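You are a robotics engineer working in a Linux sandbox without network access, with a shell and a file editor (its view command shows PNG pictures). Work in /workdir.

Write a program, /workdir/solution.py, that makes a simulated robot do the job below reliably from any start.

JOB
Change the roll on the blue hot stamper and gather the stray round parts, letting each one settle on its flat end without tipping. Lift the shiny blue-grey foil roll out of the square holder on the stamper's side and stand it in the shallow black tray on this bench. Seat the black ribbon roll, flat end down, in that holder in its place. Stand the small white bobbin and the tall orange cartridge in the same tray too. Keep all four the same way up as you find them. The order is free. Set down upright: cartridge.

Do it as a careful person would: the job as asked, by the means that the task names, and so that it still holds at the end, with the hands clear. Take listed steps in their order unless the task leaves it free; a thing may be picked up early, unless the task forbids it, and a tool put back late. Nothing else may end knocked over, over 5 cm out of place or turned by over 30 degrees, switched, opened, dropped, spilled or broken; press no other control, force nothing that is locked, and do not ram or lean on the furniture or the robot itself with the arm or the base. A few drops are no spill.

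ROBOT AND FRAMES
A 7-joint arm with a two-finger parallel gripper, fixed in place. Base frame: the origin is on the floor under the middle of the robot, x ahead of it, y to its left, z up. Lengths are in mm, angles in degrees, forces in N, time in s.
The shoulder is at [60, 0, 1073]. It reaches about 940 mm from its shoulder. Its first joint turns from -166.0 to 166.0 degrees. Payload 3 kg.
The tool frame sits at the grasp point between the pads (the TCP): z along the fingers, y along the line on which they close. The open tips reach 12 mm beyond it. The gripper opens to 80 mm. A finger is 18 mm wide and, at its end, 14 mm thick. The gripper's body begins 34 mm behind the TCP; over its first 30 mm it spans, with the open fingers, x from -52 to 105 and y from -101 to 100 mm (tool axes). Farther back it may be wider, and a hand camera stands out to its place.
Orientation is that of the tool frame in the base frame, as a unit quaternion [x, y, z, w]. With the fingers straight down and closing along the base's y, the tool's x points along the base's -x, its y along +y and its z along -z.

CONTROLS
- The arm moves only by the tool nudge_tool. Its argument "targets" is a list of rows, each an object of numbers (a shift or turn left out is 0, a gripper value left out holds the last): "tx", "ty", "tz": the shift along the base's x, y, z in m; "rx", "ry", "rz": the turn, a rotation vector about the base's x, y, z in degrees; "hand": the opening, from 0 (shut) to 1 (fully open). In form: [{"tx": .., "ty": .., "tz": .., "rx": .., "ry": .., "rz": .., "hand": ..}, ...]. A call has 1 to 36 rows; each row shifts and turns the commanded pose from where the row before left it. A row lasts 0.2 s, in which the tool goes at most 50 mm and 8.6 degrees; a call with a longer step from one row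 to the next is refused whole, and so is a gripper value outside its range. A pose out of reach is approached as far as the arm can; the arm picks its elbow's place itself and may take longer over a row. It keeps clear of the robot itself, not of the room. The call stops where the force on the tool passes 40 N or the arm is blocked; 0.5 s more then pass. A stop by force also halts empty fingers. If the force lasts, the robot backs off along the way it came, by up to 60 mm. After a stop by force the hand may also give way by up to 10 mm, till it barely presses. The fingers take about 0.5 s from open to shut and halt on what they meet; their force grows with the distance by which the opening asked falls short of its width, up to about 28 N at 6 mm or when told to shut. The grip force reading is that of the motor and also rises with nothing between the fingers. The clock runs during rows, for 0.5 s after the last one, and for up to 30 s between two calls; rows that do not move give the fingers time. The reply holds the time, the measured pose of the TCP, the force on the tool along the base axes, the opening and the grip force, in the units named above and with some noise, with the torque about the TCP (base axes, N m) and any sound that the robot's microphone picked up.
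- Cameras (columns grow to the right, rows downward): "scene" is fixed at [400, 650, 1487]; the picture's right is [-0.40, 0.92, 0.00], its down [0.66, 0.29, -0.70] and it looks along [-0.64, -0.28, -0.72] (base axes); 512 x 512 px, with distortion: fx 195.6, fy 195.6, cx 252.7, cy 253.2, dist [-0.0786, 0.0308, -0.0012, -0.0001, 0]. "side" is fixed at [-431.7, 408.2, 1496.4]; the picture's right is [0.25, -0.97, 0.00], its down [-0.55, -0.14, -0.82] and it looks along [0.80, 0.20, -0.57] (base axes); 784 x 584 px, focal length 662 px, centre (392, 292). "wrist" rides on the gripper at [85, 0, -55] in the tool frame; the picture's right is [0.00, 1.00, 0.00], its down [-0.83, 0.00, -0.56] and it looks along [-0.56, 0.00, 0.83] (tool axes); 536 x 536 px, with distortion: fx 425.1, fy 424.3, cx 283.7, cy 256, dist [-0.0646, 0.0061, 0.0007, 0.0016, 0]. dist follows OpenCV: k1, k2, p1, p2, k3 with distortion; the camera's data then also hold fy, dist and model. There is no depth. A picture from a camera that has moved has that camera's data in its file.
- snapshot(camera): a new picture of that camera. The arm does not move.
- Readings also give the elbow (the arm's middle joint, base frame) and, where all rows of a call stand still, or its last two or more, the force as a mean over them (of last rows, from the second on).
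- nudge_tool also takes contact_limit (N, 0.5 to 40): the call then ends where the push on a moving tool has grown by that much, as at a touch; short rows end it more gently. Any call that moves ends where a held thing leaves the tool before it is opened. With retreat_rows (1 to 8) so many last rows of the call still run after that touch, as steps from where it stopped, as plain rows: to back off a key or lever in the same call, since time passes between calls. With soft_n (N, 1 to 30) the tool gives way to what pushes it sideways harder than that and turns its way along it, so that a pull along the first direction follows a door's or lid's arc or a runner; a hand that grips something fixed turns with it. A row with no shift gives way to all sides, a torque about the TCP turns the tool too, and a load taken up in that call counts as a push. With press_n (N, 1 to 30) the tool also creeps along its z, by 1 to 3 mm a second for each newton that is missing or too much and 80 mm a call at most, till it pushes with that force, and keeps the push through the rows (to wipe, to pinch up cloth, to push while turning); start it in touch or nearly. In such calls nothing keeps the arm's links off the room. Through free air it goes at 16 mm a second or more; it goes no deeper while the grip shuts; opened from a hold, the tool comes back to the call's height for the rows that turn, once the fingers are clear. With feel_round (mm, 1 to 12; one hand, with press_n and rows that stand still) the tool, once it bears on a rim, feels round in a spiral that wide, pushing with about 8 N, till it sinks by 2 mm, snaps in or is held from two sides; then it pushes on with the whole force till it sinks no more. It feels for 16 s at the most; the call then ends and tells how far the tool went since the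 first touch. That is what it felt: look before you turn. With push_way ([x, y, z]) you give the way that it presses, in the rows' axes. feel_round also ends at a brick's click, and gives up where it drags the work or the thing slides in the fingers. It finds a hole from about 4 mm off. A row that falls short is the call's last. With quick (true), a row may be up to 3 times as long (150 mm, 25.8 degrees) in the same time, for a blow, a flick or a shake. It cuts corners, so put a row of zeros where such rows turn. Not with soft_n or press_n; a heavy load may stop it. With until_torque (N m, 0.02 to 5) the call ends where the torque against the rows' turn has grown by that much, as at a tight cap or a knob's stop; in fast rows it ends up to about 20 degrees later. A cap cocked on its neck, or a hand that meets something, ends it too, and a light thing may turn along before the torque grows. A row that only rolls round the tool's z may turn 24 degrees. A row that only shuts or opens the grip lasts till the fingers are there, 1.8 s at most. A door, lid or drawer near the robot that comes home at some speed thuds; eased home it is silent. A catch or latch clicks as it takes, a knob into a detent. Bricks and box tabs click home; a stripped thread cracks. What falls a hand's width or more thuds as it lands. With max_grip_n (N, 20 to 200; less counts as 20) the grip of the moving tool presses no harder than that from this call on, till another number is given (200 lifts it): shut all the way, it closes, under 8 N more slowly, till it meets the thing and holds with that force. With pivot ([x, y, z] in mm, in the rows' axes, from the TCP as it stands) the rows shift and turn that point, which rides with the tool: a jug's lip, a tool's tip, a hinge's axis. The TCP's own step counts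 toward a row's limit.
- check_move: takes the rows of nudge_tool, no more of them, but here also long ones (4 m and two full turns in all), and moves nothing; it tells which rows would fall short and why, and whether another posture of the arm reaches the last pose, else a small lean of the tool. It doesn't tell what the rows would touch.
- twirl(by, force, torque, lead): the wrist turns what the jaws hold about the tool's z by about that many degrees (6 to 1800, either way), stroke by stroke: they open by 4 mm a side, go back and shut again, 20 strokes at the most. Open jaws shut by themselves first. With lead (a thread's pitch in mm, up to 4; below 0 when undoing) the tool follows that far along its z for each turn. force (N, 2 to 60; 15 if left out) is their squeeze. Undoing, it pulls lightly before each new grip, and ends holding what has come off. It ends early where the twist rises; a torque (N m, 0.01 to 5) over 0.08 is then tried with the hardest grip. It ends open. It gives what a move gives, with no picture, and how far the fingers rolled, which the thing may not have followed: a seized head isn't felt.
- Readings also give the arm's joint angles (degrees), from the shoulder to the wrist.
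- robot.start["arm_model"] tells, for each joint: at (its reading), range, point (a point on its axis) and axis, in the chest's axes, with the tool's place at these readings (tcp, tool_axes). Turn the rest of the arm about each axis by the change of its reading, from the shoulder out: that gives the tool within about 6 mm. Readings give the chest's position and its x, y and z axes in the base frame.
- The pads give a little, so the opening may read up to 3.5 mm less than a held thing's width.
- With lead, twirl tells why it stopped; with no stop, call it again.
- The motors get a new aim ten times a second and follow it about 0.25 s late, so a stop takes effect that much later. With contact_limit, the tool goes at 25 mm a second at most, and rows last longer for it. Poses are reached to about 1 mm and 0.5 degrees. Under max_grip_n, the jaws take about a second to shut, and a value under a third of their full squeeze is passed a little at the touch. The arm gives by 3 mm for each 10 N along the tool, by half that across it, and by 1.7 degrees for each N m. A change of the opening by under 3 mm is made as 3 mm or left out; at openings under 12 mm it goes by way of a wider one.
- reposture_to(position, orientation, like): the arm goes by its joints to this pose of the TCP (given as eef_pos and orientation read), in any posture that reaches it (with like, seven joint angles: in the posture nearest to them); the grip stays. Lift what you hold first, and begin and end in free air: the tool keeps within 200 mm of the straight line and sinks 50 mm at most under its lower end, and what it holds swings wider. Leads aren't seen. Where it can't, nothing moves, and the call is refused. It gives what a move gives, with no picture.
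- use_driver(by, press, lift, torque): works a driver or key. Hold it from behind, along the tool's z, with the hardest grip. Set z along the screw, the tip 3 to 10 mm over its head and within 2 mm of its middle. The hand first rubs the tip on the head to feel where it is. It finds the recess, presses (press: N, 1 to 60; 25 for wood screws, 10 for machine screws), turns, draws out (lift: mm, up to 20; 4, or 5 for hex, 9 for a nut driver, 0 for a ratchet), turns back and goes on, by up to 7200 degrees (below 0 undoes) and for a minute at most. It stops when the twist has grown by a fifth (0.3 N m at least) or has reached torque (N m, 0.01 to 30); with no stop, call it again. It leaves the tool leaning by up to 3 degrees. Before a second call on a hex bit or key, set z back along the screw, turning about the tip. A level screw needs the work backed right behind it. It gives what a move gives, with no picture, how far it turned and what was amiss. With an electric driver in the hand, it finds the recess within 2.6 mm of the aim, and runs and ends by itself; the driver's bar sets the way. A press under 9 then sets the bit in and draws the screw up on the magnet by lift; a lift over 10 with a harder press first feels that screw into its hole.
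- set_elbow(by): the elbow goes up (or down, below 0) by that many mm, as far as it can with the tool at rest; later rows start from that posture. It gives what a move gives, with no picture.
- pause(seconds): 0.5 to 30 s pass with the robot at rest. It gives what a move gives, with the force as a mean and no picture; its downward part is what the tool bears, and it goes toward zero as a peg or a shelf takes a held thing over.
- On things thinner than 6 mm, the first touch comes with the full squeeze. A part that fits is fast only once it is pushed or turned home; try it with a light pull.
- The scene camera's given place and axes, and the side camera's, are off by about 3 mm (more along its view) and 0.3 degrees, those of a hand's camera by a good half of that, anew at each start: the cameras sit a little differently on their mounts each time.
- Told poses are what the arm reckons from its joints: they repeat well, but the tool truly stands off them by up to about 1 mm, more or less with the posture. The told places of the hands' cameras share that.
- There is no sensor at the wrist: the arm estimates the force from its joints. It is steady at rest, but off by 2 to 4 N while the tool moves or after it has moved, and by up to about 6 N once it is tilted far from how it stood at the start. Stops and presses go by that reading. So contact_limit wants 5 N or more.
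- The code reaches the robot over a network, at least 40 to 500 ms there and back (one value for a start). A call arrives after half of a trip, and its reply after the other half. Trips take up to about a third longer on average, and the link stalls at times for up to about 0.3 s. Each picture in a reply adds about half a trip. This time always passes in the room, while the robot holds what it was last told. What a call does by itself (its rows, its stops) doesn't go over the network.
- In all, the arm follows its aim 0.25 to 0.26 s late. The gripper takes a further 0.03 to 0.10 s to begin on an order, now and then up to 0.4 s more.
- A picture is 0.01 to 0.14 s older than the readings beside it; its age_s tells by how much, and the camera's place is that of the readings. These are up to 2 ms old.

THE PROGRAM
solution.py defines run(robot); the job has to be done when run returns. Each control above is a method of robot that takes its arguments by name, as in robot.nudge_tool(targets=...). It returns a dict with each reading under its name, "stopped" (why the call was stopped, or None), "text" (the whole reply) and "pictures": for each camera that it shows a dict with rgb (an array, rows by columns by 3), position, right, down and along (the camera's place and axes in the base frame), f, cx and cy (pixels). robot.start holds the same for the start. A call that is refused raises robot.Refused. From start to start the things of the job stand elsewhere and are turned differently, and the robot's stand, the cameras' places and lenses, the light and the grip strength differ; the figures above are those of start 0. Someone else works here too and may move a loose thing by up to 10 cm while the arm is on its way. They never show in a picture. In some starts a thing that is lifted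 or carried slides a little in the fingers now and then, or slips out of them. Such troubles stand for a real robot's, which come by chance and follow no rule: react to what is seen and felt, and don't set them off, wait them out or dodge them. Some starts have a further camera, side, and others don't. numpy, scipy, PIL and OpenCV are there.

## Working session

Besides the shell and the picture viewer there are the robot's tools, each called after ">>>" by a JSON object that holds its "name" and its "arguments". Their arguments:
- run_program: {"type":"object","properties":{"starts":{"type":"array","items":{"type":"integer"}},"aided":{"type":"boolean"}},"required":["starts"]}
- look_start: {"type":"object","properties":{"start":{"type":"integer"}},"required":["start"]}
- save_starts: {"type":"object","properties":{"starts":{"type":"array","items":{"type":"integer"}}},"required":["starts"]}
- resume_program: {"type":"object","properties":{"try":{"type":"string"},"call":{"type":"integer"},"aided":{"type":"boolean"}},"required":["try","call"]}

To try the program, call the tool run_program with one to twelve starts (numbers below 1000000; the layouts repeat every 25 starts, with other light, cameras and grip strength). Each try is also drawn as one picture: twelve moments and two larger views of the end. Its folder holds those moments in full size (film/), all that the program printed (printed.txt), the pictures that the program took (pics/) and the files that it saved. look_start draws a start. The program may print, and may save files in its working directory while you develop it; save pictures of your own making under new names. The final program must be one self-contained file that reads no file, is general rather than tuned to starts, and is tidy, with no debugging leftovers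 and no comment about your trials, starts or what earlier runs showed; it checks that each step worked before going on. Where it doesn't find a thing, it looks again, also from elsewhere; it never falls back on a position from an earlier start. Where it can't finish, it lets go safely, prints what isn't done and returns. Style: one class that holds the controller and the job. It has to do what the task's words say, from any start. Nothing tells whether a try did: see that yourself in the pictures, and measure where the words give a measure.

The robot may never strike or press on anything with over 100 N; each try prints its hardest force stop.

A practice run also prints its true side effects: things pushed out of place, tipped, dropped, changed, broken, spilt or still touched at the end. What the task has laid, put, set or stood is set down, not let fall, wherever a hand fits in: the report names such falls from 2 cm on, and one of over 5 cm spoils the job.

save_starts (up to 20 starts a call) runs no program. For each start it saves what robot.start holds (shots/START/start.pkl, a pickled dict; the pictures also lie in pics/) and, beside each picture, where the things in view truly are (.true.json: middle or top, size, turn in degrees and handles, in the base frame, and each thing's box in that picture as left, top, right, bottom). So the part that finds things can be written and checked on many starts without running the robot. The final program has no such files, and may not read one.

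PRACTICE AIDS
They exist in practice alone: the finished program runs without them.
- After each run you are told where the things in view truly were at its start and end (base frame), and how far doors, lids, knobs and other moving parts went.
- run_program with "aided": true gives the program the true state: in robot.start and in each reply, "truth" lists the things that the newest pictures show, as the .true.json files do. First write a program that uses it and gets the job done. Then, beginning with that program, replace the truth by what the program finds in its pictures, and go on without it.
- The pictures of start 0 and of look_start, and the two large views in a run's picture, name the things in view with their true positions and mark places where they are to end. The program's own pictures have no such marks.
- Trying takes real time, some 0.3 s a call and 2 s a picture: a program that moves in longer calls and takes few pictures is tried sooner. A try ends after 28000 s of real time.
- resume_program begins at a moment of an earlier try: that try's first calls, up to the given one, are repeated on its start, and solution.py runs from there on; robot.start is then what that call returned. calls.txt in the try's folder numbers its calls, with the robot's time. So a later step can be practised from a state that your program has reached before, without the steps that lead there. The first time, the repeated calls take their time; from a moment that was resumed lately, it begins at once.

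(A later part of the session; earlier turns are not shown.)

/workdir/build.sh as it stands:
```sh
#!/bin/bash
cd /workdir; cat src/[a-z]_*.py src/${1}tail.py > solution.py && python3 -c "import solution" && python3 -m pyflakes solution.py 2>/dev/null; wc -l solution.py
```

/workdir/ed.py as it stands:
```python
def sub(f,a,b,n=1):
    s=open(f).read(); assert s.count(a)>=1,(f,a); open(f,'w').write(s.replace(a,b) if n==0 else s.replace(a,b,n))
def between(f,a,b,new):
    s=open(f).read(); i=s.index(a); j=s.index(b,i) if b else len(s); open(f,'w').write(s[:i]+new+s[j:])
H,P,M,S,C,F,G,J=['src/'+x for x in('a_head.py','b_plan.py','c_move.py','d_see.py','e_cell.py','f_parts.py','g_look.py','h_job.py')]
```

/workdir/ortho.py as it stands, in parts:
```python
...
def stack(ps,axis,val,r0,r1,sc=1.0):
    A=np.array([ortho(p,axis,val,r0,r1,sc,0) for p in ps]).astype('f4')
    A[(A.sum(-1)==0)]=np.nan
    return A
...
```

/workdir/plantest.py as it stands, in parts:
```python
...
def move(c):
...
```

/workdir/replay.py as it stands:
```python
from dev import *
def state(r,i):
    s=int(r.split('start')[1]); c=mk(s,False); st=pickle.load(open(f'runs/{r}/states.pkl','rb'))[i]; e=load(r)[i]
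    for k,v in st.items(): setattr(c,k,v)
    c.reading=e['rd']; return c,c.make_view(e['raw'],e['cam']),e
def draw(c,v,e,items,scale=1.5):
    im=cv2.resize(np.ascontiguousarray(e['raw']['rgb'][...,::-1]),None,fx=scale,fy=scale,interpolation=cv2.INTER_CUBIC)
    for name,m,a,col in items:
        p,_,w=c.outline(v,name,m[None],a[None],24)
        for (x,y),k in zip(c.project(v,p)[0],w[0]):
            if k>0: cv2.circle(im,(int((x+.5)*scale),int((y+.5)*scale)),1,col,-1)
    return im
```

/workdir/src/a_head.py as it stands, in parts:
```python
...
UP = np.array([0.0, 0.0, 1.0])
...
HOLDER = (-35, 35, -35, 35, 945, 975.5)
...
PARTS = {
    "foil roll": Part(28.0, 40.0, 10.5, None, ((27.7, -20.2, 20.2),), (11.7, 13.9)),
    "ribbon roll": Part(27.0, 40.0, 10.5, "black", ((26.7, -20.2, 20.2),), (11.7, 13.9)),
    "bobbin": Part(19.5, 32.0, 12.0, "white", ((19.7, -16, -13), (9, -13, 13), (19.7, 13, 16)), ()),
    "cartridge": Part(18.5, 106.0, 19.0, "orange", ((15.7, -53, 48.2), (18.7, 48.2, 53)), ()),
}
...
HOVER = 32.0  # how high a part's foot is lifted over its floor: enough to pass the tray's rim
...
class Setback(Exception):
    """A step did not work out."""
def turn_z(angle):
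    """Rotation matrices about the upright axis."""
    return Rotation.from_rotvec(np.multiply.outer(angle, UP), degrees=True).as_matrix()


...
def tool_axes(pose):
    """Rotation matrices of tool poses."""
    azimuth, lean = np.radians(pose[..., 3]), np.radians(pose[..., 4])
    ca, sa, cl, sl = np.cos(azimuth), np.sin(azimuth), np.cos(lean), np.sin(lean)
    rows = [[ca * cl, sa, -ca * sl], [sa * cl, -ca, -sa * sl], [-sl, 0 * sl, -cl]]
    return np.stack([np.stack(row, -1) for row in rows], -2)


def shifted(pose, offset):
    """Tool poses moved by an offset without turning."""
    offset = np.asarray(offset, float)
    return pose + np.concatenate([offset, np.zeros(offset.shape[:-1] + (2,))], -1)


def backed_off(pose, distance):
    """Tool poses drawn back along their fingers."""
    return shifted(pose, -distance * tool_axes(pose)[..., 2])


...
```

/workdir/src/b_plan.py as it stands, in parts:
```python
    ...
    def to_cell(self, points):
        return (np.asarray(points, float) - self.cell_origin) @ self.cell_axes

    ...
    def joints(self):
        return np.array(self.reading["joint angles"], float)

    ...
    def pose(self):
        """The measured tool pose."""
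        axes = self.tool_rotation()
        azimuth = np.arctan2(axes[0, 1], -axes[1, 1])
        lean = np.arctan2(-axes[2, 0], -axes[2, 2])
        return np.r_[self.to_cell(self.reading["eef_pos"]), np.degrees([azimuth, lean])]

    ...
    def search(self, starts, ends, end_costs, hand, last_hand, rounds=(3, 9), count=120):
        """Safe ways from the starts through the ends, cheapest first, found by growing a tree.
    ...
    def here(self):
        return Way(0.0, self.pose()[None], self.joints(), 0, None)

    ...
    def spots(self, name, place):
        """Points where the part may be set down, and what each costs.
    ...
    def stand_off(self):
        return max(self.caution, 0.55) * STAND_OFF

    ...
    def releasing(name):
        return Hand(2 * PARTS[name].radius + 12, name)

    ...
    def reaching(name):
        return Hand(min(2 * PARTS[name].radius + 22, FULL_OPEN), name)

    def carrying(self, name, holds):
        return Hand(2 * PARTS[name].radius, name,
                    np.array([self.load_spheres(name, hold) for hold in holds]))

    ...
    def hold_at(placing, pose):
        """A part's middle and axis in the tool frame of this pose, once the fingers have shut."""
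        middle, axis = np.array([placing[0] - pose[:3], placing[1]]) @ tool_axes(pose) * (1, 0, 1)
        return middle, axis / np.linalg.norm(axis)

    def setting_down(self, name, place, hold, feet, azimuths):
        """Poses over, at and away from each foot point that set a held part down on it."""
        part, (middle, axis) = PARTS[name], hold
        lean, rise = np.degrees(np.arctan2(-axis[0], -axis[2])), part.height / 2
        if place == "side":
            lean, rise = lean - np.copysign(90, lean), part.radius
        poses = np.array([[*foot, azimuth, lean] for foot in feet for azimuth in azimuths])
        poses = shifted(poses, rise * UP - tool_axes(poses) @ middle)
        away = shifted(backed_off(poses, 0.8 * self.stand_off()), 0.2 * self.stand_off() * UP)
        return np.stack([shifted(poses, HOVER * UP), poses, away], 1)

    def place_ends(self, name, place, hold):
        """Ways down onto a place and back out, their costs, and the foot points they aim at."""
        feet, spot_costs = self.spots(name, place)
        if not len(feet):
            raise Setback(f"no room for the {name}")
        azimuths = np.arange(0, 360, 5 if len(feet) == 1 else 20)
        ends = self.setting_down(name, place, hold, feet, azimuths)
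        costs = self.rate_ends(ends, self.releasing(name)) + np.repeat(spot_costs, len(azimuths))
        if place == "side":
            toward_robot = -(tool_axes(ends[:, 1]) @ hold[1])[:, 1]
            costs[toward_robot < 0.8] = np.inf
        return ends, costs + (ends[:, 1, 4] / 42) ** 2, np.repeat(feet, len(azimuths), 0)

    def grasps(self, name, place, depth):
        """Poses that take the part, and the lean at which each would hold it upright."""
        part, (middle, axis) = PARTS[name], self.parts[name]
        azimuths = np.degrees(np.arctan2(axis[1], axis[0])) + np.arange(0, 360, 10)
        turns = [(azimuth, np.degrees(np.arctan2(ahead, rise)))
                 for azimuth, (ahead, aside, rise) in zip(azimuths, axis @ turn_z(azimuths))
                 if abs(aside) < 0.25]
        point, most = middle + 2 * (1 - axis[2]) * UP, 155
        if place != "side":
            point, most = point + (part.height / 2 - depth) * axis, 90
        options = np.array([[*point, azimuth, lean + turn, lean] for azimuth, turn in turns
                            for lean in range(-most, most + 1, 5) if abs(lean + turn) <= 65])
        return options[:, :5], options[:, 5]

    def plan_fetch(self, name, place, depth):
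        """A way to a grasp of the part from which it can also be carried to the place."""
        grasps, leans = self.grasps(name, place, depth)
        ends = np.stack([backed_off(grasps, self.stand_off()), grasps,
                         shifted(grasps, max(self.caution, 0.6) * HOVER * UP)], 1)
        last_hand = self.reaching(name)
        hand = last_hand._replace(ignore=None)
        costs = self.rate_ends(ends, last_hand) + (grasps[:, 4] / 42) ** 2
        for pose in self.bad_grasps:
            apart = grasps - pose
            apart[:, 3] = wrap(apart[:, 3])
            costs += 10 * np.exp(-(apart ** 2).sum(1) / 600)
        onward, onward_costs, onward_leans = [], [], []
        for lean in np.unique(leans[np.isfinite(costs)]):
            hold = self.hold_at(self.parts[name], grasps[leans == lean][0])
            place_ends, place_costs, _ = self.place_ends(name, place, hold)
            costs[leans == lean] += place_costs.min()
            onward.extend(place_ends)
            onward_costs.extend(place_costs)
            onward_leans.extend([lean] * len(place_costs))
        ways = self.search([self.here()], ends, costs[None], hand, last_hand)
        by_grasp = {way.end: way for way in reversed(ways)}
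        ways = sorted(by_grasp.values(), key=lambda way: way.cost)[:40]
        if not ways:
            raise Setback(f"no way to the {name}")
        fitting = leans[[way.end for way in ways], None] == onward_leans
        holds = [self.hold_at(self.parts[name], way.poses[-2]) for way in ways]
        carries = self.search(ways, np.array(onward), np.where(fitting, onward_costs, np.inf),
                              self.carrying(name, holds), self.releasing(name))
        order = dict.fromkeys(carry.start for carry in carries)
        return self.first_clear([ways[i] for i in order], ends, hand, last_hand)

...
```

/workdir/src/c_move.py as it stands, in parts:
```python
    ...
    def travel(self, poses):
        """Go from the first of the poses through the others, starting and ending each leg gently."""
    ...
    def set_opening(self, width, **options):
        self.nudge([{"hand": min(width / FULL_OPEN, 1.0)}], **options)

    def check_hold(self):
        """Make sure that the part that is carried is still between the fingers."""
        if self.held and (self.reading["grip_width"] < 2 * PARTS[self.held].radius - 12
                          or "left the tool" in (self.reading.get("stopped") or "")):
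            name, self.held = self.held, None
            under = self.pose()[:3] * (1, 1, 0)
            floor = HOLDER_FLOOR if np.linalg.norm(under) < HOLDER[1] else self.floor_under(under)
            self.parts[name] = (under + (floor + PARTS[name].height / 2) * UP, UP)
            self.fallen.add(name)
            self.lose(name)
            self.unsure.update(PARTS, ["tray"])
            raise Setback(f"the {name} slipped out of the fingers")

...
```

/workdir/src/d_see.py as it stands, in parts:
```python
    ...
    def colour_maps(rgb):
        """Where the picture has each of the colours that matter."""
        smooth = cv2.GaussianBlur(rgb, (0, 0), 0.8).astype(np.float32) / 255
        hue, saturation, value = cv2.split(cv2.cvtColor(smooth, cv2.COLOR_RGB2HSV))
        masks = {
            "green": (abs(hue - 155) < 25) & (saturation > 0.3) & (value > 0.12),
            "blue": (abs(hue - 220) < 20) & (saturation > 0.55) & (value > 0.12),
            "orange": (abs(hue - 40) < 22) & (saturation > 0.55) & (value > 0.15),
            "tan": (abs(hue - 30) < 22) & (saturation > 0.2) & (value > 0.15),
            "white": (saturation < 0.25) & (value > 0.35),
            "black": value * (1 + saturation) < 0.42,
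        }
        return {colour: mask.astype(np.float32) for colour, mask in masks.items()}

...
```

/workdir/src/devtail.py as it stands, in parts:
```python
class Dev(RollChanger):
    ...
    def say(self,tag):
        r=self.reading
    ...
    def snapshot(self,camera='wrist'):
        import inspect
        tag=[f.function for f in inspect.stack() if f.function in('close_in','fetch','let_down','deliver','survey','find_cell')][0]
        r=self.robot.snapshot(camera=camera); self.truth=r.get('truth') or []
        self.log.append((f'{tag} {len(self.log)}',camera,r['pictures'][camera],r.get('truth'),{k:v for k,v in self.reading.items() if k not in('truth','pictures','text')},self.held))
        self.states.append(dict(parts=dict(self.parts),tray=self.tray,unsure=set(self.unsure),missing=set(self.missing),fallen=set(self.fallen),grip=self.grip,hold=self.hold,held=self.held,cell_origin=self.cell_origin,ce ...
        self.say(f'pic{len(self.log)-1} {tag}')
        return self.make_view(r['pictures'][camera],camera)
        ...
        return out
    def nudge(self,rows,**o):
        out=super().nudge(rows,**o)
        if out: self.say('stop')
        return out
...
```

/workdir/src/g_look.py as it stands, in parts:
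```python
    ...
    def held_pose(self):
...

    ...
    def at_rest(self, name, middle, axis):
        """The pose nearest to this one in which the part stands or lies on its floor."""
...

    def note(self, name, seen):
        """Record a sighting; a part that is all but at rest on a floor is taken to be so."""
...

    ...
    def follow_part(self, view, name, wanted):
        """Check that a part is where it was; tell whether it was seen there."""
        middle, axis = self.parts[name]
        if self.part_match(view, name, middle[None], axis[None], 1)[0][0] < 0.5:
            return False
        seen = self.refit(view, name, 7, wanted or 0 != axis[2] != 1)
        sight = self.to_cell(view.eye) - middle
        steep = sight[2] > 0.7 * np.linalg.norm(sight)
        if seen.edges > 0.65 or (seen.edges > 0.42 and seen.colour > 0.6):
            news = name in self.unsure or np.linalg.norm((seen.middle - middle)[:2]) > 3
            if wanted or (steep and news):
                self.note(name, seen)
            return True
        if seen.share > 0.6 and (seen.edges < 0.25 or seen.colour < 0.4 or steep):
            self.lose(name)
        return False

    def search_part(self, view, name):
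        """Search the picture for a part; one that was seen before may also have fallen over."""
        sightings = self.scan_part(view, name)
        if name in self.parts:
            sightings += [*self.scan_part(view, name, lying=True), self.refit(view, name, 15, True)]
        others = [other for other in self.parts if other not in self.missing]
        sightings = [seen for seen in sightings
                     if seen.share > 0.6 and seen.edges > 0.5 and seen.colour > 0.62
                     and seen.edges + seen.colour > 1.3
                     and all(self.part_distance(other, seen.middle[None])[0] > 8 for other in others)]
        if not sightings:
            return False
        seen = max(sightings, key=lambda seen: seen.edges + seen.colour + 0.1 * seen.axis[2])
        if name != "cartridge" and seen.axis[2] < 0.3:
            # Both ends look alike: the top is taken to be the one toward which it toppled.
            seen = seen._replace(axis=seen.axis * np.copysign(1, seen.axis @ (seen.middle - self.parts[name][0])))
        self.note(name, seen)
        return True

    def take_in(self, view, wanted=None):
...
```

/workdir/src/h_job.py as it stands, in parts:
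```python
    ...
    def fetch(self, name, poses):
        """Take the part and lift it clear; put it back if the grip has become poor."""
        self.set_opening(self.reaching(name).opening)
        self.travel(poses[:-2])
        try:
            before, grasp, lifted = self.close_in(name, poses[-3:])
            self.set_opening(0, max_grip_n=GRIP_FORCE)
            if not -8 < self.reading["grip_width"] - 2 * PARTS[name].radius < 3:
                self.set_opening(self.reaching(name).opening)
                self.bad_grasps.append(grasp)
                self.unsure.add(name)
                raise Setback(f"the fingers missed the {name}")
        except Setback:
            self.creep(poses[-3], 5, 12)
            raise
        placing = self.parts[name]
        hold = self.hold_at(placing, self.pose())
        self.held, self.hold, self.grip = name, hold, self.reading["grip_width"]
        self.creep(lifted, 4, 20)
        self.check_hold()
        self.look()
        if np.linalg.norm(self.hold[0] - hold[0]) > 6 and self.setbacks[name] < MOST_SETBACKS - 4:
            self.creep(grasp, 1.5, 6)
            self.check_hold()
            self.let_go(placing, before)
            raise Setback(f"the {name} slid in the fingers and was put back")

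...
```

View /tmp/a.png

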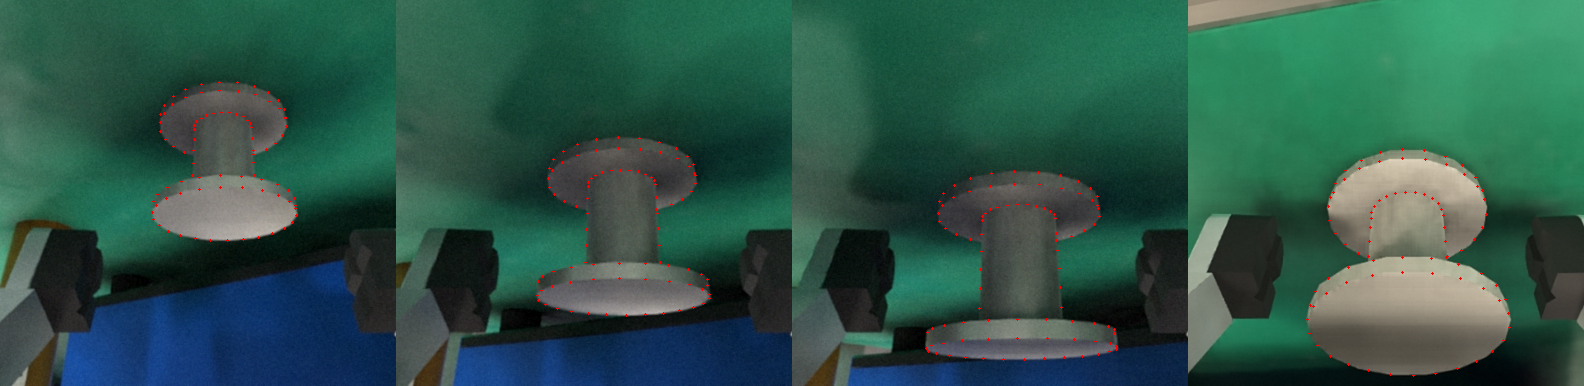

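```bash
cd /workdir && cat > /tmp/e.py <<'E'
import sys; sys.path.insert(0,'/workdir')
from ed import *
sub(S,'"white": (saturation < 0.25) & (value > 0.35)','"white": (saturation < 0.25) & (value > 0.28)')
sub(G,'if seen.edges > 0.65 or (seen.edges > 0.42 and seen.colour > 0.6):','if seen.edges > max(0.42, 0.67 - 0.4 * seen.colour):')
between(G,'        if name != "cartridge" and seen.axis[2] < 0.3:','        self.note(name, seen)\n        return True\n\n    def take_in','''        if name != "cartridge" and seen.axis[2] < 0.3:
            # Both ends look alike: the top points as it did, or the way that the part toppled.
            middle, axis = self.parts[name]
            hint = seen.middle - middle if axis[2] > 0.7 else axis
            seen = seen._replace(axis=seen.axis * np.copysign(1, seen.axis @ hint))
''')
between(M,'        if self.held and (self.reading["grip_width"] <','            self.fallen.add(name)','''        if self.held and (self.reading["grip_width"] < self.grip - 10
                          or "left the tool" in (self.reading.get("stopped") or "")):
            name, self.held = self.held, None
            middle, axis = self.held_pose()
            over_holder = np.linalg.norm(middle[:2]) < HOLDER[1]
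            self.parts[name] = self.at_rest(name, middle * (1, 1, over_holder), axis)
''')
between(P,'        middle, axis = np.array([placing[0] - pose[:3]','    def setting_down','''        middle, axis = np.array([placing[0] - pose[:3], placing[1]]) @ tool_axes(pose)
        axis *= (0, 1, 0) if abs(axis[1]) > 0.7 else (1, 0, 1)
        return middle * (1, 0, 1), axis / np.linalg.norm(axis)

''')
sub(P,'lean, rise = lean - np.copysign(90, lean), part.radius','lean, rise = 0 if axis[1] else lean - np.copysign(90, lean), part.radius')
between(P,'    def grasps(','        last_hand = self.reaching(name)','''    def grasps(self, name, place, depth):
        """Poses that take the part by its flank, or by its ends if it is short and stays lying."""
        part, (middle, axis) = PARTS[name], self.parts[name]
        point, most = middle + 2 * (1 - axis[2]) * UP, 155
        if place != "side":
            point, most = point + (part.height / 2 - depth) * axis, 90
        azimuths = np.degrees(np.arctan2(axis[1], axis[0])) + np.arange(0, 360, 10)
        poses = []
        for azimuth, (ahead, aside, rise) in zip(azimuths, axis @ turn_z(azimuths)):
            if abs(aside) < 0.25:
                leans = np.arange(-most, most + 1, 5) + np.degrees(np.arctan2(ahead, rise))
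                poses += [(*point, azimuth, lean) for lean in leans if abs(lean) <= 65]
            elif abs(aside) > 0.97 and place == "side" and part.height < 2 * part.radius:
                poses += [(*point, azimuth, lean) for lean in range(-65, 66, 5)]
        return np.array(poses)

    def plan_fetch(self, name, place, depth):
        """A way to a grasp of the part from which it can also be carried to the place."""
        grasps = self.grasps(name, place, depth)
        holds = [self.hold_at(self.parts[name], grasp) for grasp in grasps]
        kinds = np.round([axis for _, axis in holds], 2) @ (1, 1e3, 1e6)
        ends = np.stack([backed_off(grasps, self.stand_off()), grasps,
                         shifted(grasps, max(self.caution, 0.6) * HOVER * UP)], 1)
''')
between(P,'        onward, onward_costs, onward_leans = [], [], []','        order = dict.fromkeys','''        onward, onward_costs, onward_kinds = [], [], []
        for kind in np.unique(kinds[np.isfinite(costs)]):
            place_ends, place_costs, _ = self.place_ends(name, place, holds[np.argmax(kinds == kind)])
            costs[kinds == kind] += place_costs.min()
            onward.extend(place_ends)
            onward_costs.extend(place_costs)
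            onward_kinds.extend([kind] * len(place_costs))
        ways = self.search([self.here()], ends, costs[None], hand, last_hand)
        by_grasp = {way.end: way for way in reversed(ways)}
        ways = sorted(by_grasp.values(), key=lambda way: way.cost)[:40]
        if not ways:
            raise Setback(f"no way to the {name}")
        fitting = kinds[[way.end for way in ways], None] == onward_kinds
        carries = self.search(ways, np.array(onward), np.where(fitting, onward_costs, np.inf),
                              self.carrying(name, [holds[way.end] for way in ways]),
                              self.releasing(name))
''')
between(J,'            if not -8 < self.reading["grip_width"]','                self.set_opening(self.reaching(name).opening)\n                self.bad','''            placing = self.parts[name]
            hold = self.hold_at(placing, self.pose())
            width = PARTS[name].height if hold[1][1] else 2 * PARTS[name].radius
            if not -6 < self.reading["grip_width"] - width < 3:
''')
sub(J,'''        placing = self.parts[name]
        hold = self.hold_at(placing, self.pose())
        self.held,''','''        self.held,''')
sub('src/devtail.py','    def nudge(self,rows,**o):','''    def travel(self,poses):
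        try: super().travel(poses)
        except Setback as e:
            if 'fell short' in str(e) or 'was stopped' in str(e):
                self.say('SHORT'); print(np.round(poses,1).tolist(),self.joints(),self.reading['text'][:400])
            raise
    def nudge(self,rows,**o):''')
E
python3 /tmp/e.py && ./build.sh dev && export OMP_NUM_THREADS=1 && cat > /tmp/t.py <<'E'
import sys; sys.path.insert(0,'/workdir')
from plantest import *
from replay import *
c,v,e=state('014_start17',60); print(c.parts, c.to_cell(c.shoulder))
for k in range(2):
    try: print(move(c))
    except Setback as x: print(x)
E
(timeout 500 python3 /tmp/t.py > /tmp/p1.txt 2>&1; timeout 400 python3 parttest.py >> /tmp/p1.txt 2>&1) & timeout 560 python3 randtest.py lie 5 40 > /tmp/p2.txt 2>&1; wait; cat /tmp/p1.txt | tail -30; cat /tmp/p2.txt
```

```text
1688 solution.py
{'foil roll': (array([ 137. , -180.3,  767. ]), array([0., 0., 1.])), 'cartridge': (array([ 204.2, -168.3,  800. ]), array([0., 0., 1.])), 'bobbin': (array([ 78.5, 123.1, 762.5]), array([0.8, 0.6, 0. ])), 'ribbon roll': (array([ -0.9,   0.7, 983. ]), array([0., 0., 1.]))} [ 419.4 -646.5 1073. ]
 bob>t C0.6,1.0 l-55>0 h59,98|
 bob>t l5>0 h55,54|
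Traceback (most recent call last):
  File "/workdir/parttest.py", line 3, in <module>
    for r in runs(sys.argv[1]):
                  ~~~~~~~~^^^
IndexError: list index out of range
OK  16 car [ 185. -190.] hd291  car>t l-50>40 h48,43| 5s
OK  24 foi [ 290. -153.] hd323  foi>s l-15 h66,66| foi>t l30>-60 h55,49| 11s
OK  15 rib [ 39. -96.] hd244  rib>s l-45>0 h65,66| rib>h l-35>55 h67,299| 8s
OK  22 rib [ 41. -52.] hd317  rib>h C0.6,1.0 l-50>40 h65,59,98,259| 4s
BAD 3 car [307.  15.] hd82  X X X 3s
OK  7 foi [  85. -176.] hd157  foi>s l5 h156,132| foi>t C0.6,1.0 l30>-60 h96,43| 13s
BAD 7 car [ 68. -46.] hd114  X X X 3s
OK  14 rib [ 182. -113.] hd288  rib>h l-40>50 h47,263| 3s
OK  24 foi [ 319. -260.] hd5  foi>s C0.3,1.0 l-20 h67,67| foi>t C0.6,0.6 l-45>45 h53,48,41| 16s
OK  21 car [236. -51.] hd267  car>s l-5 h59,57| car>t l-30>60 h49,44| 10s
OK  16 rib [ 225. -253.] hd80  rib>h C0.3,0.6 l-15>75 h94,231| 3s
OK  4 bob [248. -76.] hd137  bob>b l-35>55 h54,52| bob>t l10 h37,40| 11s
OK  4 car [ 150. -264.] hd57  car>t l-35>55 h57,50| 5s
OK  4 car [  88. -219.] hd54  car>t l-30>60 h53,44| 5s
OK  6 foi [271.  39.] hd245  foi>t l30>-60 h56,47| 4s
OK  6 rib [129.  -2.] hd254  rib>h l25>-65 h57,52,269| 3s
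OK  10 foi [182. -36.] hd314  foi>t l35>-55 h52,44| 4s
OK  23 bob [ 190. -123.] hd15  bob>s l0 h57,57| bob>t l-35>55 h58,54| 9s
OK  0 car [ 253. -106.] hd215  car>t l15>-75 h57,50| 5s
OK  20 bob [ 235. -223.] hd199  bob>s l0 h54,59| bob>t l50>-40 h41,48| 9s
OK  1 car [99. 11.] hd6  car>t l20>-70 h56,50| 5s
OK  8 foi [ 237. -114.] hd69  foi>t C0.6,1.0 l-25>65 h75,50| 6s
BAD 1 bob [ 84. -34.] hd332  X X X 4s
OK  10 rib [ 98. -76.] hd321  rib>h C0.6,1.0 l-45>45 h67,63,62,47,99,266| 7s
OK  21 car [ 293. -151.] hd37  car>s l-20 h70,63| car>t l10>-80 h48,43| 10s
OK  3 car [263.  -2.] hd38  car>s l-5 h56,57| car>t l-45>45 h54,50| 11s
OK  18 rib [  39. -193.] hd130  rib>s C0.6,0.6 l-55>0 h55,67,66,71,81| rib>h l-25>65 h154,303| 11s
OK  24 foi [ 193. -135.] hd22  foi>t l30>-60 h41,43| 4s
OK  6 foi [318. -51.] hd24  foi>s l-35 h65,65| foi>t C0.3,0.3 l15>-75 h61,50| 11s
BAD 2 rib [100.  22.] hd173  X X X 3s
OK  2 car [180.  46.] hd319  car>t l20>-70 h51,47| 4s
OK  5 foi [  62. -110.] hd317  foi>t C0.6,0.6 l-55>35 h56,55| 7s
OK  9 foi [ 282. -151.] hd123  foi>t C0.3,1.0 l-35>55 h59,53| 4s
BAD 9 car [ 83. -60.] hd244  X X X 3s
OK  19 foi [ 284. -288.] hd88  foi>t l35>-55 h51,62| 5s
OK  16 foi [318.  -4.] hd22  foi>s l-45 h66,66| foi>t l-60>30 h47,46| 10s
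OK  7 foi [  92. -197.] hd335  foi>t l35>-55 h61,53| 4s
OK  14 bob [ 332. -162.] hd74  bob>s l-30>0 h58,58| bob>t C0.3,0.6 l35>-55 h52,45| 15s
OK  11 bob [110. -33.] hd206  bob>s l-5 h58,57| bob>t C0.3,0.3 l30>-60 h53,45| 13s
BAD 20 car [244.  59.] hd88  X X X 10s
```

```bash
cd /workdir && cat > /tmp/e.py <<'E'
import sys; sys.path.insert(0,'/workdir')
from ed import *
sub(P,'''        feet, spot_costs = self.spots(name, place)
''','''        if hold[1][1] and place != "side":
            raise Setback(f"the {name} is held by its ends")
        feet, spot_costs = self.spots(name, place)
''')
E
python3 /tmp/e.py && ./build.sh dev && export OMP_NUM_THREADS=1 && timeout 500 python3 /tmp/t.py; cat parttest.py | head -20
```

```text
1690 solution.py
{'foil roll': (array([ 137. , -180.3,  767. ]), array([0., 0., 1.])), 'cartridge': (array([ 204.2, -168.3,  800. ]), array([0., 0., 1.])), 'bobbin': (array([ 78.5, 123.1, 762.5]), array([0.8, 0.6, 0. ])), 'ribbon roll': (array([ -0.9,   0.7, 983. ]), array([0., 0., 1.]))} [ 419.4 -646.5 1073. ]
 bob>s C0.6,1.0 l-55>0 h57,57|
 bob>t C0.3,0.6 l25>-65 h59,56|
from dev import *
rows=[]
for r in runs(sys.argv[1]):
    B={}; tray=None
    for c,v,e in runviews(r):
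        for n,t in e['T'].items():
            if n=='tray': c.tray=np.r_[t['c'][:2],t['yaw']]
            else: c.parts[n]=(t['c'],UP); c.unsure.discard(n)
        for n,t in e['T'].items():
            if n==c.held or t.get('tilt',0)>5: continue
            t0=time.time()
            if n=='tray':
                f=c.fit_tray(v,c.tray+c.random.uniform(-3,3,3)*(1,1,.5),5); d=f[0]-c.tray; rows.append(('track',r,e['tag'],n,np.hypot(*d[:2]),min(f[1]),f[2],max(f[1]),time.time()-t0)); t0=time.time()
                f=c.fit_tray(v,c.tray+np.r_[turn_z(c.random.uniform(0,360))[:2,0]*c.random.uniform(25,100),0],5); rows.append(('wrong',r,e['tag'],n,0,min(f[1]),f[2],max(f[1]),time.time()-t0)); t0=time.time()
                f=c.scan_tray(v)
                if f: d=f[0]-c.tray; rows.append(('scan',r,e['tag'],n,np.hypot(*d[:2])+abs(wrap(d[2],180)),min(f[1]),f[2],max(f[1]),time.time()-t0))
            else:
                f=c.fit_part(v,n,t['c']+c.random.uniform(-3,3,3)*(1,1,0),UP,6); rows.append(('track',r,e['tag'],n,np.linalg.norm((f.middle-t['c'])[:2]),*f[2:],time.time()-t0)); t0=time.time()
                f=c.fit_part(v,n,t['c']+turn_z(c.random.uniform(0,360))[:,0]*c.random.uniform(25,100),UP,6); rows.append(('wrong',r,e['tag'],n,0,*f[2:],time.time()-t0))
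        for n in c.parts:
```

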